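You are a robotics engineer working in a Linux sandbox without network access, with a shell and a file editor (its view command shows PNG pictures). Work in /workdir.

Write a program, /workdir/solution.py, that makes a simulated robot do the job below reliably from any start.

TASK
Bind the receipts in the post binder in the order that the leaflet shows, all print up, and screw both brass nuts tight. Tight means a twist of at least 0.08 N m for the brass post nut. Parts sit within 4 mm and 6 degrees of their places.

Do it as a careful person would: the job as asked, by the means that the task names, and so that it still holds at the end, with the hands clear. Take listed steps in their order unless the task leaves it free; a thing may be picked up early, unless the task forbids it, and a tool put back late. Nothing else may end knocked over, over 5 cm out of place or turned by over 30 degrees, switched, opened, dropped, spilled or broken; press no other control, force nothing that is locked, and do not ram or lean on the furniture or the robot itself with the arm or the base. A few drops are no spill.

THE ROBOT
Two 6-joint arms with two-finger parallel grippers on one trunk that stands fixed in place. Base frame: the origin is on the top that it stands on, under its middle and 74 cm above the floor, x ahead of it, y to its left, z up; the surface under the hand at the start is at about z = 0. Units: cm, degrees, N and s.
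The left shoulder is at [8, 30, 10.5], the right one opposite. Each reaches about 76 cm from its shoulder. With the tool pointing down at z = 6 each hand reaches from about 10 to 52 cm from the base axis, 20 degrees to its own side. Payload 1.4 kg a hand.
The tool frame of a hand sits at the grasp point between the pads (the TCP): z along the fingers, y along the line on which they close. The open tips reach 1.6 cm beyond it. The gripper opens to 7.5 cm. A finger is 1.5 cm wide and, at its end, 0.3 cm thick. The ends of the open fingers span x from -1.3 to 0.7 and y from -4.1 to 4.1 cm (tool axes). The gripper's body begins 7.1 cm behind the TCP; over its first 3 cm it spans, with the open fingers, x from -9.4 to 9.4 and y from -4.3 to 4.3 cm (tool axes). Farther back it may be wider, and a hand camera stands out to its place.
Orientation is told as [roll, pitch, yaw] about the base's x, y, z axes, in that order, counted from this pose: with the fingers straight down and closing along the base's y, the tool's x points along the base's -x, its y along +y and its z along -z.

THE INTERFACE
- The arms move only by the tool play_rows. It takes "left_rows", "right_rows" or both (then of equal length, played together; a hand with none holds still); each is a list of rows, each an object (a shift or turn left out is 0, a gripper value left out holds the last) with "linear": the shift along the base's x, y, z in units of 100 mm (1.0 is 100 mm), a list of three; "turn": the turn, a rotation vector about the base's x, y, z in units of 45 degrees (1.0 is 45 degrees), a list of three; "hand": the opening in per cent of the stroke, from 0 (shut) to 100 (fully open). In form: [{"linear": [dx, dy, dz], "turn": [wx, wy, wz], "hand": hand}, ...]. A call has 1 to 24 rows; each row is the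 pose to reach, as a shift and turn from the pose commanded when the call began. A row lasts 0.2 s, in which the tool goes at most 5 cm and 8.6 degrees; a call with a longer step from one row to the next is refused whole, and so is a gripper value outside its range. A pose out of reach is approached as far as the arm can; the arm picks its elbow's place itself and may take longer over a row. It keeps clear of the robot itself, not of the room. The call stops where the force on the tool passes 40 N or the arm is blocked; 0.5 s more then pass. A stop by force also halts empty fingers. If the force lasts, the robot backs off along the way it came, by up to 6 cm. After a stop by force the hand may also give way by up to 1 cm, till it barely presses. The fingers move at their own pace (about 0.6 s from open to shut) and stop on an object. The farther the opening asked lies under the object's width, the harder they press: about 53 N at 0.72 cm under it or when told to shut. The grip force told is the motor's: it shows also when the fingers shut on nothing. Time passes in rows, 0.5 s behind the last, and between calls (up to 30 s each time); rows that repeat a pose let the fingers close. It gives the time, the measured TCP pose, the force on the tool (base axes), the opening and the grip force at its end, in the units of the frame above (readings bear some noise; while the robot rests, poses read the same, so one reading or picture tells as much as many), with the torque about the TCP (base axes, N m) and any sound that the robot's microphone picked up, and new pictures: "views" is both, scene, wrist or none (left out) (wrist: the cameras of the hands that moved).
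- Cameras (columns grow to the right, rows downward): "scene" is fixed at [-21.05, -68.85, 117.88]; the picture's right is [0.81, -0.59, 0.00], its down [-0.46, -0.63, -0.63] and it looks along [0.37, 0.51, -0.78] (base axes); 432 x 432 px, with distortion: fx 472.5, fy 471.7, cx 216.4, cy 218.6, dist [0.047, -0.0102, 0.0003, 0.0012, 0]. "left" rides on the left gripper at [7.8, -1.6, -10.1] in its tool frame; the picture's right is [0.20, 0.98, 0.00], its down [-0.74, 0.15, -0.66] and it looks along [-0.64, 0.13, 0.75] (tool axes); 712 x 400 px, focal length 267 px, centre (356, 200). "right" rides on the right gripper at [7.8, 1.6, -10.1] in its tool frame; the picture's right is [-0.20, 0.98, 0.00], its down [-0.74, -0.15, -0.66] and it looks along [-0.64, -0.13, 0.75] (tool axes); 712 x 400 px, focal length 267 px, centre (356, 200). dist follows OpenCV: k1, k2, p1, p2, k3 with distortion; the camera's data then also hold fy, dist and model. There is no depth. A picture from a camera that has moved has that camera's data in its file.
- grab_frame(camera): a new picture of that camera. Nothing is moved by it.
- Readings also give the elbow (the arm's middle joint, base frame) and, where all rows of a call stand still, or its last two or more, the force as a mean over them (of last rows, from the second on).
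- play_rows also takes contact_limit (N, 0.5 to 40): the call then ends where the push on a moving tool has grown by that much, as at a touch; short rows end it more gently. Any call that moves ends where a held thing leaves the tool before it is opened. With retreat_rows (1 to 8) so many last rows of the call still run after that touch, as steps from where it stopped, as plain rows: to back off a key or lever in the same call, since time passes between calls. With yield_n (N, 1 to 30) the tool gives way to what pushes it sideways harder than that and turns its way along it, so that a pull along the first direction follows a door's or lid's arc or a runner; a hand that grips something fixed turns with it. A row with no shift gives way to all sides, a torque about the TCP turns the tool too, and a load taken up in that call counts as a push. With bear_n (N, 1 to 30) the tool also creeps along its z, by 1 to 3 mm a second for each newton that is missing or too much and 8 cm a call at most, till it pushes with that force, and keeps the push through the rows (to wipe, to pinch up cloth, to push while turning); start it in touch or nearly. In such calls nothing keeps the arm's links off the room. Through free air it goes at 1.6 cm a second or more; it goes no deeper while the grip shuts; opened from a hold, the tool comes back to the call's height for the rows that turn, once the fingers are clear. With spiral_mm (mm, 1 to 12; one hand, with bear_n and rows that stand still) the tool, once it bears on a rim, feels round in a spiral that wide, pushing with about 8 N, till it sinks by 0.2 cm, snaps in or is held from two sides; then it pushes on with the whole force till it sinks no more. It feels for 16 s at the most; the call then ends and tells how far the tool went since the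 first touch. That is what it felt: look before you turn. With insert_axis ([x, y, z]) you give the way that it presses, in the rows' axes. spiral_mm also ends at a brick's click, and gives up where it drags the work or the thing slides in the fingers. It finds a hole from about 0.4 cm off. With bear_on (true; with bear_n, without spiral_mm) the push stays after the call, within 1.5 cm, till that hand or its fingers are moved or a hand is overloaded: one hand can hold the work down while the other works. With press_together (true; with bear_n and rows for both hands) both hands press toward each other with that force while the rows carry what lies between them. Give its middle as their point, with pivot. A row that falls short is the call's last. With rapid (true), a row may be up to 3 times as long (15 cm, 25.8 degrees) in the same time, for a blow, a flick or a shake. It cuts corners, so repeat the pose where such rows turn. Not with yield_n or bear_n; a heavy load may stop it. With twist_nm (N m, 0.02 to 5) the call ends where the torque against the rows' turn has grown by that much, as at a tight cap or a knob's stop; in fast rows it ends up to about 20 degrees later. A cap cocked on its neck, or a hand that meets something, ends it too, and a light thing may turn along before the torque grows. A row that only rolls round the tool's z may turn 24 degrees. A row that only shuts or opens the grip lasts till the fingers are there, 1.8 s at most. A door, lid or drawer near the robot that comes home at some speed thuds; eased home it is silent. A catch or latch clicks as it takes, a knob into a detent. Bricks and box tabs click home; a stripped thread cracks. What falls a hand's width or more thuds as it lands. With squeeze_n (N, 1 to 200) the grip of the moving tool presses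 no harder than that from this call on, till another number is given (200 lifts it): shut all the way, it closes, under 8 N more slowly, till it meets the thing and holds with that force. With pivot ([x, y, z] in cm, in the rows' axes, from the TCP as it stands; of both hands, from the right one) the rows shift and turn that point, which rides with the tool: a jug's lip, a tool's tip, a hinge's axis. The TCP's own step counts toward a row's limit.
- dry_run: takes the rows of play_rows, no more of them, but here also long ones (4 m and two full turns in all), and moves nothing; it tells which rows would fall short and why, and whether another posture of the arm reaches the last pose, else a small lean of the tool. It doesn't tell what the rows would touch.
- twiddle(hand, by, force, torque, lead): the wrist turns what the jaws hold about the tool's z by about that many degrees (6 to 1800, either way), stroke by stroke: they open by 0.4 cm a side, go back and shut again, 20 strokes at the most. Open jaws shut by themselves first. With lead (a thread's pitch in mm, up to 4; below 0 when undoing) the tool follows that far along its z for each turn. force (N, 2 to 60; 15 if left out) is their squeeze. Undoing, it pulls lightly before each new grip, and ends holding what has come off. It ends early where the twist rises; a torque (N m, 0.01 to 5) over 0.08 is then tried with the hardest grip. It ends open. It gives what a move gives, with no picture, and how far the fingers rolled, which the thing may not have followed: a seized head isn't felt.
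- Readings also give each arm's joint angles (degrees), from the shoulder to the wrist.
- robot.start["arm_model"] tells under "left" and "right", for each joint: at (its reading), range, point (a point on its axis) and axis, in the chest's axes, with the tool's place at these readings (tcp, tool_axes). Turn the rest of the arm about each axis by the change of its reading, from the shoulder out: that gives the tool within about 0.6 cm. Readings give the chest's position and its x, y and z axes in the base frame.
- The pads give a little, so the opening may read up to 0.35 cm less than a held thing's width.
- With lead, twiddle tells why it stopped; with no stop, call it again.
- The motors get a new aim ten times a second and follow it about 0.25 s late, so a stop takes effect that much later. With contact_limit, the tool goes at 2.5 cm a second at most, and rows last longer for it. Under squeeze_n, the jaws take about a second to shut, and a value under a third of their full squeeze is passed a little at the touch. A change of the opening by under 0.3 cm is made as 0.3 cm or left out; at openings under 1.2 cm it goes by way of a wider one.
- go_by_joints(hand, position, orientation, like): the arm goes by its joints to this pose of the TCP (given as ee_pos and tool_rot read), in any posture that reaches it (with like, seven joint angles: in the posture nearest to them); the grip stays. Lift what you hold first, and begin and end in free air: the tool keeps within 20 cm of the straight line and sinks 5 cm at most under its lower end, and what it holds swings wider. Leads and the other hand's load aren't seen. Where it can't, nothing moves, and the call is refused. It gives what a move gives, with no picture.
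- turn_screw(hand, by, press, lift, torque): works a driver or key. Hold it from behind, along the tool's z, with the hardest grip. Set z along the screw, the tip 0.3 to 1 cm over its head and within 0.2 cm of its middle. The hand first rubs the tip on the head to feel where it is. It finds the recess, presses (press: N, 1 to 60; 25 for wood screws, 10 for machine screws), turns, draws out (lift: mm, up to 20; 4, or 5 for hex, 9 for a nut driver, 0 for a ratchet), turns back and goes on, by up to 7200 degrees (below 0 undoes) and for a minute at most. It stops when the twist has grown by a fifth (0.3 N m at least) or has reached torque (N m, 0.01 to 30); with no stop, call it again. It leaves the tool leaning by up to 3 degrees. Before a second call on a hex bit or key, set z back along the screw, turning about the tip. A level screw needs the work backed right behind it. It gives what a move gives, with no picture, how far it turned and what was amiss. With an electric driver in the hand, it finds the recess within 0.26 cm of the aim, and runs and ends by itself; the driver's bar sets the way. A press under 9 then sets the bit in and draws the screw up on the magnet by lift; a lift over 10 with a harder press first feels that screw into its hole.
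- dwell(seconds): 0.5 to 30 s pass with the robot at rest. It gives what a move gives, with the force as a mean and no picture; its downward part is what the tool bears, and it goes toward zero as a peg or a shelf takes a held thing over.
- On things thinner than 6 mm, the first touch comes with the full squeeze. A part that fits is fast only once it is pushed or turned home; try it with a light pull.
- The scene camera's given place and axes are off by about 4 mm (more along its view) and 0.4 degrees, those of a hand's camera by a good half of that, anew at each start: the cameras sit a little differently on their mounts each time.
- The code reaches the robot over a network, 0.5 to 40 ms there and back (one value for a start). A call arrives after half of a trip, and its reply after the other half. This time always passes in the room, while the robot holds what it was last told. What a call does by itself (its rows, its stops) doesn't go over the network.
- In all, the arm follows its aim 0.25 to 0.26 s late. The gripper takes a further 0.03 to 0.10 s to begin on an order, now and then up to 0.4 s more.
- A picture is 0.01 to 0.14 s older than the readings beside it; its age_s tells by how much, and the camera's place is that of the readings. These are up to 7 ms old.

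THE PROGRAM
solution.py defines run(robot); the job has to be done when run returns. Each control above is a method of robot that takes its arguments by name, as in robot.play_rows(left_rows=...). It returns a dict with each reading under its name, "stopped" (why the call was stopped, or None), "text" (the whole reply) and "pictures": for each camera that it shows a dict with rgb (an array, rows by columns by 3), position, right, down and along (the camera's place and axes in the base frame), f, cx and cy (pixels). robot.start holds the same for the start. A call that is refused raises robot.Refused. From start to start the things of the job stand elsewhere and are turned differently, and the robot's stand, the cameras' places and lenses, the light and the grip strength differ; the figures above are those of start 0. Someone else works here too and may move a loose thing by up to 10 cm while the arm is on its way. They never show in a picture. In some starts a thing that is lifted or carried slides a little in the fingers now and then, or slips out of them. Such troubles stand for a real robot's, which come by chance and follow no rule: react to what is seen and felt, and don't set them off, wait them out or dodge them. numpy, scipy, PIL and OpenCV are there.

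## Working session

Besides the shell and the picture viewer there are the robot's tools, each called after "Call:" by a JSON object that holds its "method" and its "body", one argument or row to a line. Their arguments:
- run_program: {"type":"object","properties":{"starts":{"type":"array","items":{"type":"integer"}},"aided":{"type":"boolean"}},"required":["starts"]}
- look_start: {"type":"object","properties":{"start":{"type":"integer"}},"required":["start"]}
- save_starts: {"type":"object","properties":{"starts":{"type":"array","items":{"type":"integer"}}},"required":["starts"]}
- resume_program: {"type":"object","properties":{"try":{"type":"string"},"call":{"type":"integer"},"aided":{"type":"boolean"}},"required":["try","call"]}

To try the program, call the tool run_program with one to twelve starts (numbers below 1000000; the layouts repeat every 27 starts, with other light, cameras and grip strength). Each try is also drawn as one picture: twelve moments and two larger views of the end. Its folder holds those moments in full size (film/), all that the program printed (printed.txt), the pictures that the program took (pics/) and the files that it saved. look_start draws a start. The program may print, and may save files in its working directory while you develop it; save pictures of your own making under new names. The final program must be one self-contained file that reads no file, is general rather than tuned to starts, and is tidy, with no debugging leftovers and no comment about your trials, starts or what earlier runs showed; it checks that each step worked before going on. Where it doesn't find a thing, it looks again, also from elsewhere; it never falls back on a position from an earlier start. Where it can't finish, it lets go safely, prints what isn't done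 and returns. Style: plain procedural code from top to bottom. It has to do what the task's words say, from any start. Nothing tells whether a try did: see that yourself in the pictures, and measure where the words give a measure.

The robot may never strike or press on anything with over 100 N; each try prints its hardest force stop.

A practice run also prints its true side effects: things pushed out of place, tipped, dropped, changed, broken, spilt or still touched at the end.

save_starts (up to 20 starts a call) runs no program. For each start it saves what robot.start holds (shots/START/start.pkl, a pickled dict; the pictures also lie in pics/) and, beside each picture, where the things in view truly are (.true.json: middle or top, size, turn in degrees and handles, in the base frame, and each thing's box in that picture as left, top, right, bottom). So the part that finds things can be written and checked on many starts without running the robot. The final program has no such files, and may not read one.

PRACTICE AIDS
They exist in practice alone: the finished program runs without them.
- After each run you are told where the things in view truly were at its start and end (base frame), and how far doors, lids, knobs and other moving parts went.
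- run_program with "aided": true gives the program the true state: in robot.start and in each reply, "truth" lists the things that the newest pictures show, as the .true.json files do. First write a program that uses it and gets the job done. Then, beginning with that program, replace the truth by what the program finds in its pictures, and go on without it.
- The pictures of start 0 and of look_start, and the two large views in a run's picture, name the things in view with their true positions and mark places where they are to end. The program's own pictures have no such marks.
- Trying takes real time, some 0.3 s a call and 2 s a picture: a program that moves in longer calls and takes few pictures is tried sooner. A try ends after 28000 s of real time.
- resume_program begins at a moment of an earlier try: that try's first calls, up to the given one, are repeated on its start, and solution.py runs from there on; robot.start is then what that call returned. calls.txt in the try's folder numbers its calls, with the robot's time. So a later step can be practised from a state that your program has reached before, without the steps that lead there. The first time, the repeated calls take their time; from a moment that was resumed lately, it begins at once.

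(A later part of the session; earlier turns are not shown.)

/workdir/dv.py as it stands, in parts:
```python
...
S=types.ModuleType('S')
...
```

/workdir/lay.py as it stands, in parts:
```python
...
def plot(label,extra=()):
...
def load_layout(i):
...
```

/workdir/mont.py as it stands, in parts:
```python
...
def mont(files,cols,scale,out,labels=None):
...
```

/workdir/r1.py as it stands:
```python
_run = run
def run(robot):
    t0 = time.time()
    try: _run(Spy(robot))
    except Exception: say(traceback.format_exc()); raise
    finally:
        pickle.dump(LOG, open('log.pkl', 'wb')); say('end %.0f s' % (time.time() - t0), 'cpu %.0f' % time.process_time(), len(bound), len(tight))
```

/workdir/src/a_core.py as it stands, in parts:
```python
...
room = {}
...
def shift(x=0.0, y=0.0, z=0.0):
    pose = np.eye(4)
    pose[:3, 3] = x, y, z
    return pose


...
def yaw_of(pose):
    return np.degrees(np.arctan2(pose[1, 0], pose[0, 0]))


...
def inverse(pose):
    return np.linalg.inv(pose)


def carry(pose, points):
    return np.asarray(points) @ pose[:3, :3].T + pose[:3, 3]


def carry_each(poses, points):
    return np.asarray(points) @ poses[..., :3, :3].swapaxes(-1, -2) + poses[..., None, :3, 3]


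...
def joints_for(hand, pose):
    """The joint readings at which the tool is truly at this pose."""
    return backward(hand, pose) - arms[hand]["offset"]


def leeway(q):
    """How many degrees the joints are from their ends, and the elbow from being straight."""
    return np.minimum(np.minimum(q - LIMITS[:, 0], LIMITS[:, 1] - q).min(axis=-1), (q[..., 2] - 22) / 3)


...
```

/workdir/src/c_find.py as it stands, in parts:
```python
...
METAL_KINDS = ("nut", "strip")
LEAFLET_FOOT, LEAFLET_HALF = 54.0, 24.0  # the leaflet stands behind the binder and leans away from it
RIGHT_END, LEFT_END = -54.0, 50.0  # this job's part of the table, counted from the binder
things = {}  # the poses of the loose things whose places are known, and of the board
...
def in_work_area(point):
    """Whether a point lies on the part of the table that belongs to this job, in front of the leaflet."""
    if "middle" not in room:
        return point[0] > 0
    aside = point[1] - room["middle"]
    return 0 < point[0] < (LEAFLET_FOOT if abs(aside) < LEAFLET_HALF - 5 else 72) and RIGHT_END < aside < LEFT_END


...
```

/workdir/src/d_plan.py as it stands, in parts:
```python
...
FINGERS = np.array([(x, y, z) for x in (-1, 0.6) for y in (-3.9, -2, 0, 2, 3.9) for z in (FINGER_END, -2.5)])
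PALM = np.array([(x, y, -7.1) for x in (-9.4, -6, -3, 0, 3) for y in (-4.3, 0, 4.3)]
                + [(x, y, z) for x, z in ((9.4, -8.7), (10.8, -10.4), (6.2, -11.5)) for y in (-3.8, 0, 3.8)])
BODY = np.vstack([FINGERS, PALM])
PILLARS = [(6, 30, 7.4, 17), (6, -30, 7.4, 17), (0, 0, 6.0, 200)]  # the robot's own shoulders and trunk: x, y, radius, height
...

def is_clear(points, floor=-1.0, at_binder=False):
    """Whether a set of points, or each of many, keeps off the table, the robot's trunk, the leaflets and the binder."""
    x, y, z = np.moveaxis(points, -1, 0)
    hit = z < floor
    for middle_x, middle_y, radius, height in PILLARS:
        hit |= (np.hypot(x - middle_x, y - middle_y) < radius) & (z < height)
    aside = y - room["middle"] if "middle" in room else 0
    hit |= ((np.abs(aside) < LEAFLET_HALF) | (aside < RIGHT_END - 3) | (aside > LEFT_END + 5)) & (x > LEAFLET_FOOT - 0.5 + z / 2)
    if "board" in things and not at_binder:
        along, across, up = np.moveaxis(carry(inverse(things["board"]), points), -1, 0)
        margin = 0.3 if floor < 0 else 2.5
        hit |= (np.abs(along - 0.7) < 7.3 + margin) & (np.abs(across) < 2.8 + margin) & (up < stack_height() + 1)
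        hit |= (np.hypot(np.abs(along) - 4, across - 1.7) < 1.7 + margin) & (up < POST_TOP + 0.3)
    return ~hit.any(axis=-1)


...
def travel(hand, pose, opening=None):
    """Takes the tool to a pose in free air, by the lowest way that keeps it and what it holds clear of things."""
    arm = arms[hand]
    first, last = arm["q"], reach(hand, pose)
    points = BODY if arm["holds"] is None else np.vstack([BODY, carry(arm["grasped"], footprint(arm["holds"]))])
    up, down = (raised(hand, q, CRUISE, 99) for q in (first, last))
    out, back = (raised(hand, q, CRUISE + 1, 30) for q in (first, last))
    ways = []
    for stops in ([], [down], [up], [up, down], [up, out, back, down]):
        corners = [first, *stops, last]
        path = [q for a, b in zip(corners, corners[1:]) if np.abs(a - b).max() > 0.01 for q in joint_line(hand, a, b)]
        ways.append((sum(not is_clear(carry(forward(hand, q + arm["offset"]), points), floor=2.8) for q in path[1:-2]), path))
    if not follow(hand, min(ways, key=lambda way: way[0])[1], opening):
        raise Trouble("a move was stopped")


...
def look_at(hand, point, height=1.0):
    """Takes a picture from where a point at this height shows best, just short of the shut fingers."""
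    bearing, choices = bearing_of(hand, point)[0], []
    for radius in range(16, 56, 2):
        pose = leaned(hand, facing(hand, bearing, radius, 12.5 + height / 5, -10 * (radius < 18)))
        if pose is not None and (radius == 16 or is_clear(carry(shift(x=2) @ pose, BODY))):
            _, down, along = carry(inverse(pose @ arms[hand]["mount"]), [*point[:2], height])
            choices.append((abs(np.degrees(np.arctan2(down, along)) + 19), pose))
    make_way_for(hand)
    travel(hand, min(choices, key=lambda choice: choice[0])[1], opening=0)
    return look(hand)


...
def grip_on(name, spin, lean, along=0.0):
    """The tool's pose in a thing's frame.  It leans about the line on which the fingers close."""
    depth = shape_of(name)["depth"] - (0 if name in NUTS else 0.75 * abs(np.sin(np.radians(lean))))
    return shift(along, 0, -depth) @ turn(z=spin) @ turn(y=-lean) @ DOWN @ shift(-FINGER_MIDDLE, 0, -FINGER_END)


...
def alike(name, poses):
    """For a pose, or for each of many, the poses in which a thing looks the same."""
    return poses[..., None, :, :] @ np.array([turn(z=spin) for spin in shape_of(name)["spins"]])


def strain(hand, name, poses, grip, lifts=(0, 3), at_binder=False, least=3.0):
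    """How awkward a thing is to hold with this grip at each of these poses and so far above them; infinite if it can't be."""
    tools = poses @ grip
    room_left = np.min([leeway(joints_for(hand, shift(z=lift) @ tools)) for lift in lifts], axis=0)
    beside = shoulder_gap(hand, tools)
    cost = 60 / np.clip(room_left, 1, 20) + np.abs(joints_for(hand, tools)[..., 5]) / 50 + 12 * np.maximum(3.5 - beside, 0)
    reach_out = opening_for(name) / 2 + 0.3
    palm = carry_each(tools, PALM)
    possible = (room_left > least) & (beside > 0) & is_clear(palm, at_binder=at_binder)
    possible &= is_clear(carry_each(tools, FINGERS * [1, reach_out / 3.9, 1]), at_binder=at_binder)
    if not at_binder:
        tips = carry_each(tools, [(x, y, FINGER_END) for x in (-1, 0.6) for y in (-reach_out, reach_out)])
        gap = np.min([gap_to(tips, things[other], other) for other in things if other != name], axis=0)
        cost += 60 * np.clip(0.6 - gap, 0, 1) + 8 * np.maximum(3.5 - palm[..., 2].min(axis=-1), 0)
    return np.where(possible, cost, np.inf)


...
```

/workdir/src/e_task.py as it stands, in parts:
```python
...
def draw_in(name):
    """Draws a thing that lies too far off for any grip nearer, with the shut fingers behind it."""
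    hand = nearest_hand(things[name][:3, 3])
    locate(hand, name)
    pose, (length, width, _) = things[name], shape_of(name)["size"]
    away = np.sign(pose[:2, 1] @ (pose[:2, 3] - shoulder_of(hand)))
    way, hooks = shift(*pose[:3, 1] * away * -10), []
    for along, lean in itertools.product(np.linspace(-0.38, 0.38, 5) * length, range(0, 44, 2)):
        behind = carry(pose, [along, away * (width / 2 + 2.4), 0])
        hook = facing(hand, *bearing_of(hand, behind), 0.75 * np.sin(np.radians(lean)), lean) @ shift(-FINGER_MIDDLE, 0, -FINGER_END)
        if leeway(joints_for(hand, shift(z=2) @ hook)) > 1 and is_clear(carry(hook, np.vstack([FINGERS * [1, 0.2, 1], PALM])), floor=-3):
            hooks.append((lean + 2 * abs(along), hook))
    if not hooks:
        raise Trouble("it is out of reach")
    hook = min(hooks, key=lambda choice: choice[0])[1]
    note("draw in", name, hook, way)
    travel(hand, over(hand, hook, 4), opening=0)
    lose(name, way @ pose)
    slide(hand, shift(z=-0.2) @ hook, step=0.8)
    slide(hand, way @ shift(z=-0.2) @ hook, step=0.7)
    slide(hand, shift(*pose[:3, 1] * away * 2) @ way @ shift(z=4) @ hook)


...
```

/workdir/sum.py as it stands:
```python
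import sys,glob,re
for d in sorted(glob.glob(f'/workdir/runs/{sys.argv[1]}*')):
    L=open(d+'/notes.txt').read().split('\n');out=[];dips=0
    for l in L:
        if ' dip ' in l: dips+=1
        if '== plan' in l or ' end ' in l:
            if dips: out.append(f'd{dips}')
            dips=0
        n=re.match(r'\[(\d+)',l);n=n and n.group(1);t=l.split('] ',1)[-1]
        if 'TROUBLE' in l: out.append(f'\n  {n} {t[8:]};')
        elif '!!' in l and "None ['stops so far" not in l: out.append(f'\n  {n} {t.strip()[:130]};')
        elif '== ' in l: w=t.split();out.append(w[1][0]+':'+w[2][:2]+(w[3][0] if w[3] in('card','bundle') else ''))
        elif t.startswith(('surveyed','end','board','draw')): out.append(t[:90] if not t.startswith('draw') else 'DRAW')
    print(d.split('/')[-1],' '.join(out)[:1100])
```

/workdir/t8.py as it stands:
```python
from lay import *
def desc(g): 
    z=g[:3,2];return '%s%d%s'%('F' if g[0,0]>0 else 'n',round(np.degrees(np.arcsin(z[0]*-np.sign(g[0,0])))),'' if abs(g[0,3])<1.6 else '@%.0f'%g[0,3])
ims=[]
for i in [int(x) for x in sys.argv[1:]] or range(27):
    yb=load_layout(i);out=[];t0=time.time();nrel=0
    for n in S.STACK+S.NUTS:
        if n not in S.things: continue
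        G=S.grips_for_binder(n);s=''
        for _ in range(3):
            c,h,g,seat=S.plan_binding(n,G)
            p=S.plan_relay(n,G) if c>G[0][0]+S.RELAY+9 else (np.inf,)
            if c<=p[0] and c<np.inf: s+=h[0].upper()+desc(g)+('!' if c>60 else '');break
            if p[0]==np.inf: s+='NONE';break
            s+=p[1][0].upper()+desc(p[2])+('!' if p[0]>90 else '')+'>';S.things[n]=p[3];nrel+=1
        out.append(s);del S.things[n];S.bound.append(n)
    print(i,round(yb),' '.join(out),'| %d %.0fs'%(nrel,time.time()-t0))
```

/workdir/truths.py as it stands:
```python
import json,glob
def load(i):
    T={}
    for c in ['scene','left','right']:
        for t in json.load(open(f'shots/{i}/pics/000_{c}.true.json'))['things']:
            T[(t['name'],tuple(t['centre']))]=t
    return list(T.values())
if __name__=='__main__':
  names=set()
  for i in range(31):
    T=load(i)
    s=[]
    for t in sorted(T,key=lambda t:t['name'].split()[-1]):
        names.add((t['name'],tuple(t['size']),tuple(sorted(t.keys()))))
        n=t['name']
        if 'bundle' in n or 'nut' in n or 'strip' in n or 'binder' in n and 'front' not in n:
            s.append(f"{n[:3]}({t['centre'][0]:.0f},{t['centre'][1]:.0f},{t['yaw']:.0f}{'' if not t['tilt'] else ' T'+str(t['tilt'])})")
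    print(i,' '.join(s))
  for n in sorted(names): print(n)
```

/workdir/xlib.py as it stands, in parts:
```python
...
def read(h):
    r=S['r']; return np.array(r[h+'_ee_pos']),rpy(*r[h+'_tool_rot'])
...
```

```bash
cd /workdir && cat lay.py | head -40; ./mk r1.py; timeout 550 python3 t8.py 2>&1 | cut -c1-220 | head -40
```

```text
from dv import *
import truths
def nm(t):
    n=t['name'];return 'nut' if 'nut' in n else n.split()[0]+' bundle' if 'bundle' in n else 'board' if 'back' in n else 'cover' if 'front' in n else 'strip' if 'strip' in n else n.split()[0]+' card' if 'tab card' in n else None
COL=dict(green=(0,160,0),orange=(0,140,255),blue=(255,80,0),red=(0,0,255),yellow=(0,210,230),cover=(90,30,120),board=(90,30,120),strip=(120,120,120),first=(0,120,160),second=(0,120,160))
def px(p): return np.int32(np.c_[(80-p[...,1])*2.6,(70-p[...,0])*2.6]*8)
def plot(label,extra=()):
    im=np.full((200,416,3),255,np.uint8)
    for y in(30,-30):
        for r in(7,18,48): cv2.circle(im,tuple(px(np.array([[6,y]]))[0]),int(r*2.6*8),(200,200,200),1,cv2.LINE_AA,3)
    m=S.room['middle'];cv2.line(im,*map(tuple,px(np.array([[54.5,m-21],[54.5,m+21]]))),(0,0,0),2,cv2.LINE_AA,3)
    for n,p in list(S.things.items())+list(extra):
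        L,W,_=S.shape_of(n)['size'];P=S.carry(p,[(a*L/2,b*W/2,0) for a,b in((-1,-1),(1,-1),(1,1),(-1,1))]);c=COL[n.split()[0]]
        (cv2.fillPoly(im,[px(P)],c,cv2.LINE_AA,3) if 'bundle' not in n else cv2.polylines(im,[px(P)],True,c,2,cv2.LINE_AA,3))
        if L>5: cv2.circle(im,tuple(px(S.carry(p,[(4.5,1.7,0)]))[0]),16,(0,0,0),-1,cv2.LINE_AA,3)
    cv2.putText(im,label,(3,14),0,.5,(0,0,0),1);return im
def load_layout(i):
    S.start_arms(types.SimpleNamespace(start=pickle.load(open('/workdir/shots/0/start.pkl','rb'))));S.things.clear();S.bound.clear()
    f=f'/workdir/layouts/{i%27}.json';T=json.load(open(f)) if os.path.exists(f) else truths.load(i)
    b=[t for t in T if nm(t)=='board'];yb=b[0]['centre'][1] if b else Y[i]
    S.room.update({'moved':set(),'rests':[],'bad spots':[],'failed':[],'middle':yb+.7,'hints':[],'lost at':{}});S.things['board']=S.lying(32.5,yb+.7,.7,-90)
    k=0
    for t in T:
        n=nm(t)
        if n=='nut': n=S.NUTS[k%2];k+=1
        if n and n!='board': S.things[n]=S.lying(*t['centre'][:2],t['foot_top_z'][1],t['yaw'])@S.shift(x=-.7*('card' in n))
    S.room['rests']={n:p for n,p in S.things.items() if 'card' in n or n in('cover','strip')}
    return yb
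Y={0:2.4,1:-2.6,2:-12.6,3:7.4,4:-12.6,5:27.4,6:17.4,7:17.4,8:-12.6,11:37.4,14:-22.6,17:37.4,21:-22.6,23:-22.6,25:12.4,9:2.4,12:-2.6,13:2.4,15:-7.6,16:-7.6,18:2.4,19:-2.6,20:-7.6,22:7.4,24:2.4,26:7.4,10:2.4}
Y.update({9:7.4,13:7.4,18:7.4,24:7.4,10:7.4,3:12.4,15:-2.6,16:-2.6,20:-2.6,22:7.4,26:7.4})
if __name__=='__main__':
    ims=[]
    for i in range(27):
        yb=load_layout(i);ims.append(plot(f'{i} {yb} n{len(S.things)}'))
    mont(ims,4,1,'v/a.png')
0 2 Ln0 Rn0>RF8 Ln8 Rn-20>Ln8 Ln0 NONE Ln8 Ln8 Ln0 Rn0>Ln8 Ln8 Rn16 Rn16 Rn0 | 3 7s
1 -3 Ln-10>RF0 RF8 Ln8 Rn0>RF8 Ln8 RF-10>RF8 Ln8 Ln8 Ln-10>RF8 RF8 Ln8 Rn8 Rn16 Rn16 | 4 6s
2 -13 Ln0>RF0 Rn-10 Ln24 RF0 Ln0>RF0 Rn8>RF0 Ln24 RF-10 Ln0>RF0 RF0 Ln24 Rn0 Rn0 Rn0 | 4 10s
3 7 Ln0 Rn0>Ln0 Ln0 Ln0 Ln-10@3>Ln0 RF16 Ln0 RF16 Ln-10@3>Ln0 Rn8>Ln0 Ln0 Ln0 Rn24 Rn-10 | 4 7s
4 -13 Ln0>RF0 RF0 Ln24 Rn-10 RF0 RF0 Ln24 RF0 RF0 RF0 Ln24 Rn0 Rn0 Rn0 | 1 6s
5 27 Ln0 RF24>LF0 Ln8 Ln0 Ln0 Ln0 Ln0 LF0 Ln0 Ln0 Ln16 Ln0 NONE Rn16>Ln0 | 2 6s
6 17 Ln0 Rn0>Ln8 Ln0 RF24@3>Ln0 Ln0 LF0 Ln0 LF0 Ln0 LF8 Ln8 Ln0 Rn32>Ln0 Ln0 | 3 5s
7 17 Ln0 Ln8 Ln0 LF0 Ln-20 RF0>Ln0 Ln0 Ln0 Ln0 Ln8 Ln8 Ln0 Ln0 Ln-10 | 1 3s
8 -13 Ln0>RF0 Rn-10 Ln24 RF0 Ln0>RF0 RF0 Ln24 RF-10 RF-10 Rn-10 Ln24 Rn0 Rn0 | 2 7s
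9 7 Ln0 RF16 Ln0 Ln0 Ln-20>Ln0 Rn16>Ln0 Ln0 Rn0>Ln0 Ln-10@3>Ln0 Rn0>Ln0 Ln0 Ln16 Ln0 Rn16 | 5 7s
10 7 Ln0 Rn0>Ln0 Ln0 Ln0 Ln0 RF16 Ln0 RF0@-2>Ln0 Ln-10>Ln0 Rn8>Ln0 Ln0 Ln8 Ln0 Rn32 | 4 8s
11 37 Ln0 LF0 Ln32>Ln0 Ln0 Ln0 Rn41!>LF0 Ln8 Ln-20 Ln0 Ln0 Ln37@-6>Ln0 Ln0 Ln0 Ln0 | 3 5s
12 -3 Ln-20>RF8 RF8 Ln8 RF8 Ln8 RF0 Ln8 RF8 Ln-10>RF8 Rn0>RF8 Ln8 Ln16 Rn8 Rn0 | 3 4s
13 7 Ln-20>Ln0 Rn16@-3>Ln0 Ln0 Ln0 Ln0 Rn0>Ln0 Ln0 Ln0 Ln-10>Ln0 Ln24 Ln0 Ln0 Ln0 Rn16 | 4 7s
14 -23 Rn0 RF0 Rn16 Rn0 Rn0 Rn0 Rn8 Rn-10 Rn0 Rn32@-6>Rn0 Ln24>RF0 Rn0 Rn0 Rn0 | 2 5s
15 -3 Ln0@2>RF8 RF8 Ln8 Rn0>RF8 Ln8 RF8 Ln8 RF8 Ln-10>RF8 Rn0>RF8 Ln8 Rn8 Rn16 Rn24 | 4 7s
16 -3 Ln8 RF8 Ln8 Rn-10>RF8 RF8 RF8 Ln8 RF8 Ln-10>RF8 Rn16>RF8 Ln8 Rn8 Rn8 Rn0 | 3 4s
17 37 Ln0 LF-20 Ln16 LF0 Ln0 LF0 Ln8 Ln-10@5>Ln0 Ln0 LF0 Ln32@-4>Ln0 Ln0 Ln0 Rn32>Ln0 | 3 6s
18 7 Ln0 Rn0>Ln0 Ln0 Rn0>Ln0 Ln-20>Ln0 RF16 Ln0 Ln0 Ln-20>Ln0 Ln24 Ln0 Ln0 Ln0 Rn-10 | 4 7s
19 -3 Ln8 Rn0>RF8 Ln8 Rn0>RF8 Rn0>RF8 Ln8 RF0 Ln-10>RF8 RF8 Ln8 Rn16 Rn8 Rn16 | 4 7s
20 -3 Ln8 RF0 Ln8 Rn0>RF8 Ln8 RF-20>RF8 Ln8 LF0>RF8 Ln8 Rn0>RF8 Ln8 Rn8 Rn8 Rn0 | 4 6s
21 -23 RF0 Rn0 Rn16 RF-10 Rn0 RF0 Rn8 RF-10@-5>RF0 RF0 RF0 Ln8>RF0 Rn0 Rn24 Rn0 | 2 6s
22 7 Ln0 RF16 Ln0 Rn0>Ln0 Ln-20>Ln0 RF16 Ln0 Ln0 Ln-10>Ln0 RF16 Ln8 Ln8 Rn24 Rn16 | 3 6s
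23 -23 Rn0 RF32>RF0 Ln16>RF0 Rn0 Rn0 Rn0 Rn8 Rn-20@3>Rn0 Rn0 Rn0 Ln8>RF0 Rn0 Rn0 Rn0 | 4 6s
24 7 Ln-20>Ln0 RF16 Ln0 Rn0>Ln8 Ln-20>Ln0 RF16 Ln0 Rn0>Ln0 Ln-10@5>Ln0 RF16 Ln0 Ln16 Rn0>Ln0 Rn-10 | 6 8s
25 12 Ln0 Rn0>Ln0 Ln0 Rn-10>Ln0 Ln-10@5>Ln0 Rn24>Ln0 Ln0 Ln0 Ln-10@5>Ln0 RF0>Ln0 Ln8 Ln0 Ln0 Ln0 | 6 9s
26 7 Ln0 RF16 Ln0 Ln8 Ln0 RF-20>Ln0 Ln0 Rn0>Ln0 Ln0 RF16 Ln8 Ln0 Rn0>Ln0 Ln-10 | 3 5s
```

```bash
cd /workdir && cat > t40.py <<'E'
from lay import *
for i in (0,5):
    yb=load_layout(i)
    for n,p in S.things.items(): print(i,n,p[:3,3].round(1),round(S.yaw_of(p)))
mont([ (load_layout(i),plot(str(i)))[1] for i in (0,5)],2,2,'v/a.png')
E
python3 t40.py | head -40
```

```text
0 board [32.5  3.1  0.7] -90
0 green card [23.5 39.4  1.5] 9
0 green bundle [ 39.1 -38.7   0.9] 35
0 orange card [46.9 31.5  1.5] -11
0 orange bundle [ 22.5 -25.1   0.9] 23
0 blue card [26.1 22.4  1.5] 9
0 blue bundle [ 61.9 -27.4   0.9] 103
0 red card [45.3 23.1  1.5] -11
0 red bundle [17.6  0.3  0.9] -56
0 yellow card [24.8 30.9  1.5] 9
0 yellow bundle [ 41.6 -14.4   0.9] 10
0 cover [48.5 40.   1.8] -11
0 strip [49.  -3.   1.8] -117
0 first nut [ 45.6 -24.4   1.3] -151
0 second nut [ 37.8 -26.4   1.3] -145
5 board [32.5 28.1  0.7] -90
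5 green card [14.3 60.7  1.5] 23
5 green bundle [48.3 -2.1  0.9] -109
5 orange card [46.5 51.8  1.5] 0
5 orange bundle [16.9 11.4  0.9] 12
5 blue card [21.  44.8  1.5] 23
5 blue bundle [33.4 -4.5  0.9] -70
5 red card [46.5 43.2  1.5] 0
5 red bundle [ 19.1 -10.2   0.9] 140
5 yellow card [17.7 52.8  1.5] 23
5 yellow bundle [42.5 12.3  0.9] 9
5 cover [46.5 60.4  1.8] 0
5 strip [40.6 31.4  1.8] -89
5 first nut [61.   2.   1.3] 165
5 second nut [ 51.4 -14.3   1.3] -101
```

View /workdir/v/a.png

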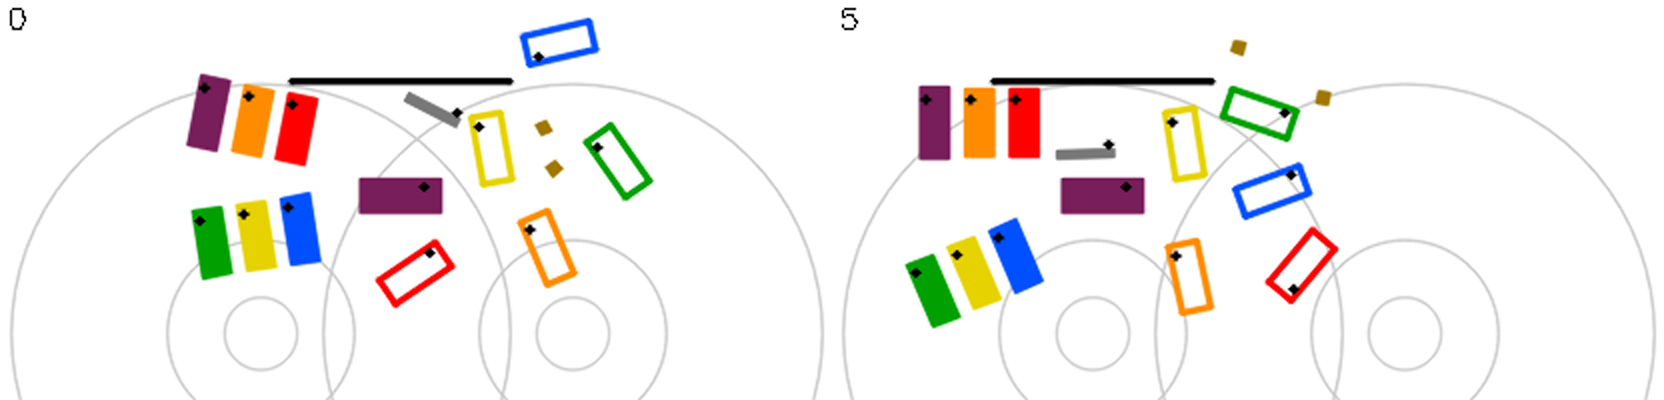

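```bash
cd /workdir && cat > t41.py <<'E'
from lay import *
load_layout(5)
n='first nut'
for hand in S.SIDE:
  for lean in (24,28,32,35,38,40,42,45):
    g=S.grip_on(n,0,lean);P=S.alike(n,S.things[n]);T=P@g
    lw=np.min([S.leeway(S.joints_for(hand,S.shift(z=l)@T)) for l in (0,3)],axis=0)
    k=lw.argmax();palm=S.carry_each(T,S.PALM)
    print(hand,lean,'leeway',lw[k].round(1),S.joints_for(hand,T)[k].round(0),'palm z',palm[k,:,2].min().round(1),'clear',S.is_clear(palm)[k],S.is_clear(S.carry_each(T,S.FINGERS*[1,.7,1]))[k], (lw>3).sum())
E
python3 t41.py | head -40; ls shots/5/pics | head; cat shots/5/pics/000_scene.true.json | python3 -c "
import json,sys
for t in json.load(sys.stdin):
    if 'leaflet' in t['name'] or 'nut' in t['name']: print(t)" | cut -c1-400 | head
```

```text
left 24 leeway -45.5 [ 24.  92. -44. 123.  67. -70.] palm z 6.1 clear False False 0
left 28 leeway -45.5 [ 23.  92. -44. 122.  63. -70.] palm z 5.1 clear False False 0
left 32 leeway -45.5 [ 22.  93. -44. 120.  59. -71.] palm z 4.2 clear False False 0
left 35 leeway 1.6 [26. 62. 39. 44. 85. -7.] palm z 3.5 clear False False 0
left 38 leeway 7.0 [26. 57. 50. 35. 84. -7.] palm z 2.8 clear False False 2
left 40 leeway 9.3 [26. 55. 56. 30. 84. -7.] palm z 2.3 clear False False 3
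left 42 leeway 11.2 [26. 53. 61. 25. 84. -7.] palm z 1.8 clear False False 4
left 45 leeway 13.7 [25. 50. 67. 18. 83. -7.] palm z 1.0 clear False False 4
right 24 leeway -45.5 [ 33.  92. -44. 123. 112.  66.] palm z 6.1 clear False False 0
right 28 leeway -45.5 [ 34.  92. -44. 121. 116.  67.] palm z 5.1 clear False False 0
right 32 leeway -45.5 [ 35.  93. -44. 119. 120.  67.] palm z 4.2 clear False False 0
right 35 leeway -45.5 [ 36.  93. -44. 118. 123.  67.] palm z 3.5 clear False False 0
right 38 leeway -45.5 [ 37.  94. -44. 116. 126.  68.] palm z 2.8 clear False False 0
right 40 leeway 4.0 [31. 62. 43. 36. 94.  5.] palm z 2.3 clear False False 1
right 42 leeway 7.0 [31. 58. 50. 30. 94.  5.] palm z 1.8 clear False False 2
right 45 leeway 10.3 [31. 55. 58. 22. 94.  4.] palm z 1.0 clear True False 3
000_left.json
000_left.png
000_left.true.json
000_right.json
000_right.png
000_right.true.json
000_scene.json
000_scene.png
000_scene.true.jsonTraceback (most recent call last):
  File "<string>", line 4, in <module>
    if 'leaflet' in t['name'] or 'nut' in t['name']: print(t)
                    ~^^^^^^^^
TypeError: string indices must be integers, not 'str'
```

```bash
cd /workdir && python3 -c "
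import cv2
a=cv2.imread('shots/5/pics/000_scene.png');b=cv2.imread('shots/0/pics/000_scene.png')
import numpy as np
cv2.imwrite('v/a.png',np.hstack([cv2.resize(x[40:330,60:420],None,fx=2.2,fy=2.2,interpolation=cv2.INTER_CUBIC) for x in (a,b)]))"
```

```text
(no output)
```

View /workdir/v/a.png

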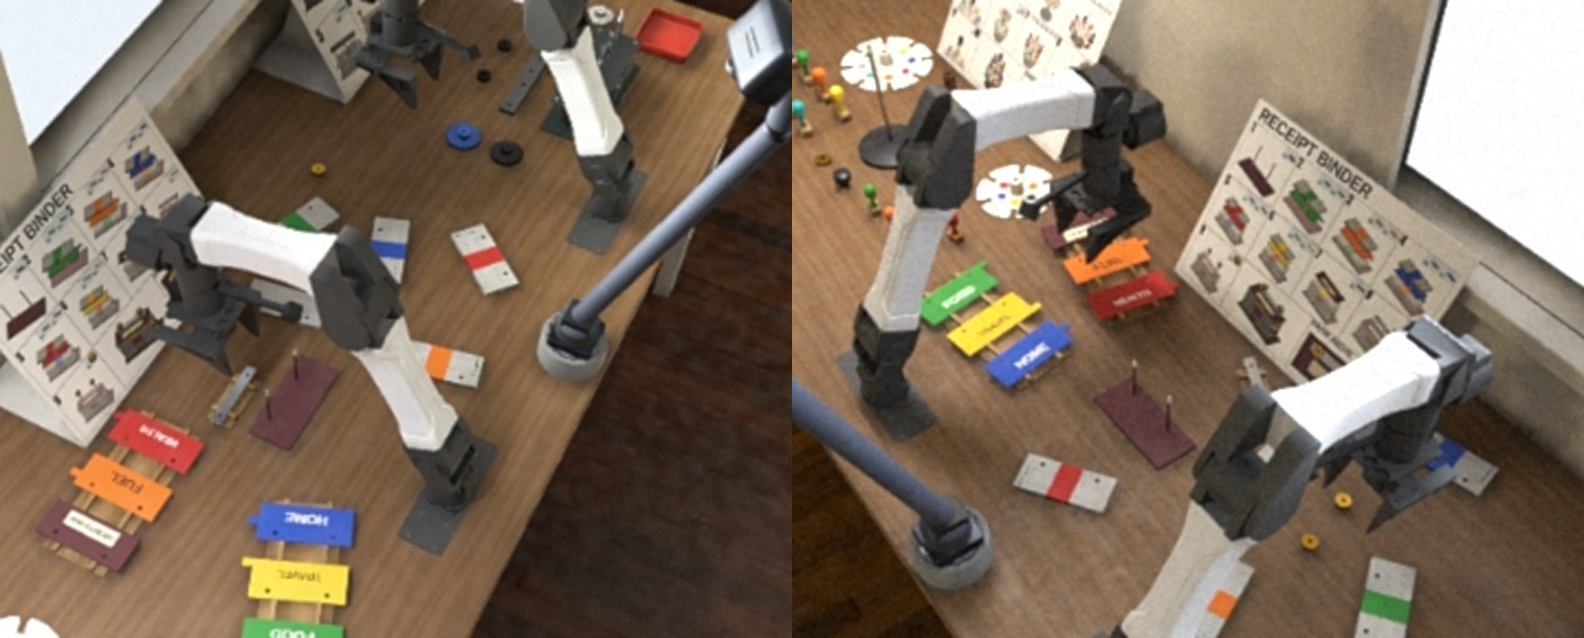

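```bash
cd /workdir && python3 - <<'E'
import re
p='src/d_plan.py';s=open(p).read()
s=s.replace('''def is_clear(points, floor=-1.0, at_binder=False):
    """Whether a set of points, or each of many, keeps off the table, the robot's trunk, the leaflets and the binder."""
    x, y, z = np.moveaxis(points, -1, 0)
    hit = z < floor
    for middle_x, middle_y, radius, height in PILLARS:
        hit |= (np.hypot(x - middle_x, y - middle_y) < radius) & (z < height)
    aside = y - room["middle"] if "middle" in room else 0
    hit |= ((np.abs(aside) < LEAFLET_HALF) | (aside < RIGHT_END - 3) | (aside > LEFT_END + 5)) & (x > LEAFLET_FOOT - 0.5 + z / 2)
    if "board" in things and not at_binder:
        along, across, up = np.moveaxis(carry(inverse(things["board"]), points), -1, 0)
        margin = 0.3 if floor < 0 else 2.5
''','''def leaflet_gap(points):
    """How far to the side of the leaflets those of a set of points are that reach behind their faces."""
    x, y, z = np.moveaxis(points, -1, 0)
    aside = y - room["middle"] if "middle" in room else 0 * y
    gaps = np.min([np.abs(aside) - LEAFLET_HALF, aside - RIGHT_END + 6, LEFT_END + 8 - aside], axis=0)
    return np.where(x > LEAFLET_FOOT - 0.5 + z / 2, gaps, np.inf).min(axis=-1)


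def is_clear(points, floor=-1.0, margin=0.3, at_binder=False):
    """Whether a set of points, or each of many, keeps off the table, the robot's trunk, the leaflets and the binder."""
    x, y, z = np.moveaxis(points, -1, 0)
    hit = z < floor
    for middle_x, middle_y, radius, height in PILLARS:
        hit |= (np.hypot(x - middle_x, y - middle_y) < radius) & (z < height)
    if "board" in things and not at_binder:
        along, across, up = np.moveaxis(carry(inverse(things["board"]), points), -1, 0)
''')
s=s.replace('''    return ~hit.any(axis=-1)
''','''    return ~hit.any(axis=-1) & (leaflet_gap(points) > margin - 1)
''')
s=s.replace("points), floor=2.8)","points), floor=2.8, margin=2.5)")
s=s.replace("is_clear(carry(shift(x=2) @ pose, BODY)))","is_clear(carry(shift(x=2) @ pose, BODY), margin=2.5))")
s=s.replace('''    palm = carry_each(tools, PALM)
    possible = (room_left > least) & (beside > 0) & is_clear(palm, at_binder=at_binder)
    possible &= is_clear(carry_each(tools, FINGERS * [1, reach_out / 3.9, 1]), at_binder=at_binder)
''','''    body = carry_each(tools, np.vstack([PALM, FINGERS * [1, reach_out / 3.9, 1]]))
    possible = (room_left > least) & (beside > 0) & is_clear(body, at_binder=at_binder)
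    cost += 6 * np.maximum(3.5 - leaflet_gap(body), 0)
''')
s=s.replace("np.maximum(3.5 - palm[..., 2].min(axis=-1), 0)","np.maximum(3.5 - body[..., :len(PALM), 2].min(axis=-1), 0)")
open(p,'w').write(s)
p='src/c_find.py';s=open(p).read()
s=s.replace("54.0, 24.0","54.0, 21.0").replace("abs(aside) < LEAFLET_HALF - 5","abs(aside) < LEAFLET_HALF - 2")
open(p,'w').write(s)
p='src/e_task.py';s=open(p).read()
s=s.replace('''    for along, lean in itertools.product(np.linspace(-0.38, 0.38, 5) * length, range(0, 44, 2)):''','''    for along, lean in itertools.product(np.linspace(-0.38, 0.38, 5) * length, range(0, 44, 2)):''')
s=s.replace('''        if leeway(joints_for(hand, shift(z=2) @ hook)) > 1 and is_clear(carry(hook, np.vstack([FINGERS * [1, 0.2, 1], PALM])), floor=-3):
            hooks.append((lean + 2 * abs(along), hook))''','''        body = carry(hook, np.vstack([FINGERS * [1, 0.2, 1], PALM]))
        if leeway(joints_for(hand, shift(z=2) @ hook)) > 1 and is_clear(body, floor=-3):
            hooks.append((lean + 2 * abs(along) + 10 * max(4 - leaflet_gap(body), 0), hook))''')
open(p,'w').write(s)
E
./mk r1.py; python3 t8.py 0 5 11 23 | cut -c1-200
```

```text
0 2 Ln0 Rn0>RF8 Ln8 Rn-20>Ln8 Ln0 NONE Ln8 Ln8 Ln0 Rn0>Ln8 Ln8 Rn16 Rn16 Rn0 | 3 7s
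5 27 Ln0 RF24>LF0 Ln8 Ln0 Ln0 Ln0 Ln0 LF0 Ln0 Ln0 Ln16 Ln0 Ln38>Ln0 Rn16>Ln0 | 3 7s
11 37 Ln0 LF0 Ln32>Ln0 Ln0 Ln0 Rn41!>LF0 Ln8 Ln-20 Ln0 Ln0 Ln37@-6>Ln0 Ln0 Ln0 Ln0 | 3 6s
23 -23 Rn0 RF32>RF0 Ln16>RF0 Rn0 Rn0 Rn0 Rn8 Rn-20@3>Rn0 Rn0 Rn0 Ln8>RF0 Rn0 Rn0 Rn0 | 4 7s
```

Call:
{"method": "run_program", "body": {
  "starts": [54,59,61],
  "aided": true
}}

```text
start 54: the program ran to its end; ended at 555 s after 305 calls; force stops 0; side effects: none; picture: runs/029_start54/film.png
truly, at the start (base frame, cm): green tab card middle [24.2, 39.5, 1.4], turned 9.0 degrees; green banded receipt bundle middle [39.1, -38.7, 0.5], turned 35.0 degrees; orange tab card middle [47.6, 31.4, 1.4], turned -11.0 degrees; orange banded receipt bundle middle [22.5, -25.1, 0.5], turned 23.0 degrees; blue tab card middle [26.8, 22.5, 1.4], turned 9.0 degrees; blue banded receipt bundle middle [61.9, -27.4, 0.5], turned 103.0 degrees; red tab card middle [46.0, 23.0, 1.4], turned -11.0 degrees; red banded receipt bundle middle [17.6, 0.3, 0.5], turned -56.0 degrees; yellow tab card middle [25.5, 31.0, 1.4], turned 9.0 degrees; yellow banded receipt bundle middle [41.6, -14.4, 0.5], turned 10.0 degrees; binder front cover middle [48.5, 40.0, 1.6], turned -11.0 degrees; steel clamp strip middle [49.0, -3.0, 1.6], turned -117.0 degrees; brass post nut middle [45.6, -24.4, 0.7], turned -151.0 degrees; brass post nut middle [37.8, -26.4, 0.7], turned -145.0 degrees; card rest middle [46.9, 31.6, 0.7], turned -101.0 degrees; card rest middle [24.8, 30.9, 0.7], turned -81.0 degrees
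truly, at the end (base frame, cm): green tab card middle [32.4, 2.5, 0.8], turned -90.0 degrees; green banded receipt bundle middle [32.4, 3.1, 1.3], turned -90.0 degrees; orange banded receipt bundle middle [32.4, 3.2, 2.4], turned -90.0 degrees; blue tab card middle [32.4, 2.5, 3.0], turned -90.0 degrees; blue banded receipt bundle middle [61.9, -27.4, 0.5], turned 103.0 degrees; red tab card middle [46.0, 23.0, 1.4], turned -11.0 degrees; red banded receipt bundle middle [17.6, 0.3, 0.5], turned -56.0 degrees; yellow tab card middle [25.5, 31.0, 1.4], turned 9.0 degrees; yellow banded receipt bundle middle [41.6, -14.4, 0.5], turned 10.0 degrees; binder front cover middle [48.5, 40.0, 1.6], turned -11.0 degrees; steel clamp strip middle [49.0, -3.0, 1.6], turned -117.0 degrees; brass post nut middle [45.6, -24.4, 0.7], turned -151.0 degrees; brass post nut middle [37.8, -26.4, 0.7], turned -145.0 degrees; small black stamp middle [23.0, 51.5, 2.9], turned -83.0 degrees; small red stamp middle [30.5, 51.5, 2.9], turned -83.0 degrees; black gear middle [25.5, -58.0, 1.0], turned -90.0 degrees
blue bundle - it is not where it was
blue bundle - it is not where it was
blue bundle - it is not where it was
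blue bundle - it is not where it was
blue bundle - it is not where it was
blue bundle - it is not where it was
blue bundle - it is not where it was
blue bundle - it is not where it was
blue bundle - it is not where it was
blue bundle - it is not where it was
blue bundle - it is not where it was
blue bundle - it is not where it was
Not done: blue bundle is not on the posts; red card is not on the posts; red bundle is not on the posts; yellow card is not on the posts; yellow bundle is not on the posts; cover is not on the posts; strip is not on the posts; first nut is not on the posts; second nut is not on the posts

start 59: the program ran to its end; ended at 4112 s after 2015 calls; force stops 0; side effects: none; picture: runs/029_start59/film.png
truly, at the start (base frame, cm): green tab card middle [14.9, 61.0, 1.4], turned 23.0 degrees; green banded receipt bundle middle [48.3, -2.1, 0.5], turned -109.0 degrees; orange tab card middle [47.2, 51.8, 1.4], turned 0.0 degrees; orange banded receipt bundle middle [16.9, 11.4, 0.5], turned 12.0 degrees; blue tab card middle [21.6, 45.1, 1.4], turned 23.0 degrees; blue banded receipt bundle middle [33.4, -4.5, 0.5], turned -70.0 degrees; red tab card middle [47.2, 43.2, 1.4], turned 0.0 degrees; red banded receipt bundle middle [19.1, -10.2, 0.5], turned 140.0 degrees; yellow tab card middle [18.3, 53.1, 1.4], turned 23.0 degrees; yellow banded receipt bundle middle [42.5, 12.3, 0.5], turned 9.0 degrees; binder front cover middle [46.5, 60.4, 1.6], turned 0.0 degrees; steel clamp strip middle [40.6, 31.4, 1.6], turned -89.0 degrees; brass post nut middle [61.0, 2.0, 0.7], turned 165.0 degrees; brass post nut middle [51.4, -14.3, 0.7], turned -101.0 degrees; bar rest middle [40.6, 31.4, 0.7], turned -89.0 degrees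; binder back board middle [32.5, 27.4, 4.1], turned -90.0 degrees
truly, at the end (base frame, cm): blue banded receipt bundle middle [31.3, 29.7, 3.5], turned -74.0 degrees; red tab card middle [31.4, 29.1, 4.0], turned -75.0 degrees; red banded receipt bundle middle [31.0, 29.4, 4.6], turned -75.0 degrees; yellow tab card middle [31.3, 28.6, 5.1], turned -75.0 degrees; binder front cover middle [30.6, 28.9, 6.4], turned -76.0 degrees; brass post nut middle [61.0, 2.0, 0.7], turned 165.0 degrees; black gear middle [25.5, -33.0, 1.0], turned -90.0 degrees; card rest middle [17.6, 52.8, 0.7], turned -67.0 degrees; blue gear middle [33.5, -33.0, 0.9], turned -90.0 degrees; bearing bar middle [29.5, -52.0, 0.5], turned -90.0 degrees; gear drive unit middle [18.0, -52.0, 6.4], turned -90.0 degrees; binder back board middle [33.6, 28.6, 4.1], turned -77.0 degrees; small black stamp middle [23.0, 76.5, 2.9], turned -83.0 degrees; small red stamp middle [30.5, 76.5, 2.9], turned -83.0 degrees; card rest middle [46.5, 51.8, 0.7], turned -90.0 degrees; small orange stamp middle [23.0, 83.5, 2.9], turned -90.0 degrees
green bundle - the fingers missed it
blue bundle - it is not to be found
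blue bundle - it is not to be found
blue bundle - it is not to be found
blue bundle - it is not to be found
red card - the binder is not to be seen
red card - the binder is not to be seen
red card - the binder is not to be seen
red bundle - the binder is not to be seen
red bundle - the binder is not to be seen
red bundle - the binder is not to be seen
red bundle - the binder is not to be seen
red bundle - the binder is not to be seen
red bundle - the binder is not to be seen
red bundle - the binder is not to be seen
red bundle - the binder is not to be seen
red bundle - the binder is not to be seen
yellow card - the binder is not to be seen
yellow bundle - the binder is not to be seen
yellow bundle - the binder is not to be seen
yellow bundle - the binder is not to be seen
yellow bundle - the binder is not to be seen
cover - the binder is not to be seen
cover - the binder is not to be seen
cover - the binder is not to be seen
cover - the binder is not to be seen
cover - the binder is not to be seen
strip - the binder is not to be seen
strip - the binder is not to be seen
first nut - it is not to be seen on its post
first nut - it is not to be seen on its post
first nut - it is not to be seen on its post
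first nut - it is not to be found
first nut - it is not to be found
first nut - it is not to be found
first nut - it is not to be found
first nut - it is not to be found
first nut - it is not to be found
first nut - it is not to be found
Not done: first nut is not on the posts; second nut is not on the posts

start 61: the program ran to its end; ended at 7677 s after 4206 calls; force stops 1, the hardest at 42 N; side effects: none; picture: runs/029_start61/film.png
truly, at the start (base frame, cm): green tab card middle [20.1, 49.8, 1.4], turned 3.0 degrees; green banded receipt bundle middle [17.9, -15.5, 0.5], turned -49.0 degrees; orange tab card middle [46.7, 43.2, 1.4], turned -5.0 degrees; orange banded receipt bundle middle [22.9, -3.7, 0.5], turned 174.0 degrees; blue tab card middle [21.1, 32.6, 1.4], turned 3.0 degrees; blue banded receipt bundle middle [35.8, -17.1, 0.5], turned 167.0 degrees; red tab card middle [46.0, 34.7, 1.4], turned -5.0 degrees; red banded receipt bundle middle [14.5, 11.7, 0.5], turned 42.0 degrees; yellow tab card middle [20.6, 41.2, 1.4], turned 3.0 degrees; yellow banded receipt bundle middle [45.8, 6.9, 0.5], turned -28.0 degrees; binder front cover middle [46.8, 51.9, 1.6], turned -5.0 degrees; steel clamp strip middle [45.1, 23.0, 1.6], turned -56.0 degrees; brass post nut middle [36.9, -3.7, 0.7], turned 48.0 degrees; brass post nut middle [46.5, -3.5, 0.7], turned 163.0 degrees; bar rest middle [45.1, 23.0, 0.7], turned -56.0 degrees; binder back board middle [32.5, 17.4, 4.1], turned -90.0 degrees
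truly, at the end (base frame, cm): green tab card middle [33.1, 14.9, 0.8], turned -109.0 degrees; green banded receipt bundle middle [33.4, 15.7, 1.3], turned -109.0 degrees; orange tab card middle [33.2, 14.9, 1.9], turned -109.0 degrees; orange banded receipt bundle middle [33.5, 15.6, 2.4], turned -109.0 degrees; blue tab card middle [33.3, 14.9, 3.0], turned -109.0 degrees; blue banded receipt bundle middle [33.5, 15.6, 3.5], turned -109.0 degrees; red tab card middle [33.3, 15.0, 4.0], turned -109.0 degrees; red banded receipt bundle middle [33.5, 15.6, 4.6], turned -109.0 degrees; yellow tab card middle [33.3, 14.9, 5.1], turned -109.0 degrees; yellow banded receipt bundle middle [33.5, 15.6, 5.7], turned -109.0 degrees; binder front cover middle [33.5, 15.6, 6.4], turned -109.0 degrees; steel clamp strip middle [35.1, 15.0, 6.9], turned -109.0 degrees; brass post nut middle [33.8, 11.3, 8.0], turned -148.0 degrees; brass post nut middle [36.4, 18.8, 8.0], turned 175.0 degrees; black gear middle [25.5, -43.0, 1.0], turned -90.0 degrees; card rest middle [19.9, 41.1, 0.7], turned -87.0 degrees
green bundle - another grip is needed
blue card - the fingers missed it
blue card - it is not to be seen in the fingers
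blue card - it is not where it was
blue card - the fingers missed it
blue card - the fingers missed it
Not done: first nut is not tight; second nut is not tight
```

```bash
cd /workdir; ls runs | tail -5; python3 sum.py 029 | cut -c1-200 | head -90; cat nt
```

```text
025_start0
026_start0
029_start54
029_start59
029_start61
029_start54 
  1 !! play_rows None ["left joints allow a turn about the tool's z of: [120.0, -120.0]"]; 
  2 !! play_rows None ["left joints allow a turn about the tool's z of: [130.0, -120.0]"]; 
  3 !! play_rows None ["right joints allow a turn about the tool's z of: [120.0, -120.0]"]; 
  4 !! play_rows None ["right joints allow a turn about the tool's z of: [130.0, -120.0]"]; 
  5 !! play_rows None ["right joints allow a turn about the tool's z of: [130.0, -120.0]"]; 
  6 !! play_rows None ["left joints allow a turn about the tool's z of: [120.0, -120.0]"]; 
  8 !! play_rows None ["left joints allow a turn about the tool's z of: [120.0, -120.0]"]; 
  10 !! play_rows None ["left joints allow a turn about the tool's z of: [120.0, -130.0]"]; 
  11 !! play_rows None ["right joints allow a turn about the tool's z of: [120.0, -120.0]"]; 
  13 !! play_rows None ["right joints allow a turn about the tool's z of: [120.0, -120.0]"]; 
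  15 !! play_rows None ["right joints allow a turn about the tool's z of: [130.0, -130.0]"]; 
  16 !! play_rows None ["left joints allow a turn about the tool's z of: [110
029_start59 
  1 !! play_rows None ["left joints allow a turn about the tool's z of: [120.0, -120.0]"]; 
  2 !! play_rows None ["left joints allow a turn about the tool's z of: [120.0, -130.0]"]; 
  3 !! play_rows None ["right joints allow a turn about the tool's z of: [120.0, -120.0]"]; 
  4 !! play_rows None ["right joints allow a turn about the tool's z of: [130.0, -130.0]"]; 
  5 !! play_rows None ["right joints allow a turn about the tool's z of: [130.0, -120.0]"]; 
  6 !! play_rows None ["left joints allow a turn about the tool's z of: [120.0, -120.0]"]; 
  8 !! play_rows None ["right joints allow a turn about the tool's z of: [120.0, -130.0]"]; 
  9 !! play_rows None ["left joints allow a turn about the tool's z of: [120.0, -120.0]"]; 
  11 !! play_rows None ["left joints allow a turn about the tool's z of: [120.0, -120.0]"]; 
  13 !! play_rows None ["left joints allow a turn about the tool's z of: [120.0, -130.0]"]; 
  14 !! play_rows None ["right joints allow a turn about the tool's z of: [120.0, -120.0]"]; 
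  16 !! play_rows None ["right joints allow a turn about the tool's z of: [130.
029_start61 
  1 !! play_rows None ["left joints allow a turn about the tool's z of: [120.0, -120.0]"]; 
  2 !! play_rows None ["left joints allow a turn about the tool's z of: [130.0, -130.0]"]; 
  3 !! play_rows None ["right joints allow a turn about the tool's z of: [120.0, -120.0]"]; 
  4 !! play_rows None ["right joints allow a turn about the tool's z of: [130.0, -120.0]"]; 
  5 !! play_rows None ["right joints allow a turn about the tool's z of: [130.0, -120.0]"]; 
  6 !! play_rows None ["left joints allow a turn about the tool's z of: [120.0, -120.0]"]; 
  8 !! play_rows None ["left joints allow a turn about the tool's z of: [120.0, -120.0]"]; 
  10 !! play_rows None ["left joints allow a turn about the tool's z of: [130.0, -120.0]"]; 
  11 !! play_rows None ["right joints allow a turn about the tool's z of: [120.0, -120.0]"]; 
  13 !! play_rows None ["right joints allow a turn about the tool's z of: [130.0, -120.0]"]; 
  14 !! play_rows None ["left joints allow a turn about the tool's z of: [120.0, -120.0]"]; 
  16 !! play_rows None ["left joints allow a turn about the tool's z of: [120.
#!/bin/bash
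# nt RUN lo hi [maxlines]: notes between calls
grep -v "None \['stops so far" /workdir/runs/$1*/notes.txt | awk -v lo=$2 -v hi=$3 '{n=substr($1,2)+0; if(n>=lo&&n<=hi) print}' | sed 's/ [0-9]*s\]/]/; s/  */ /g' | cut -c1-${5:-170} | head -${4:-40}
```

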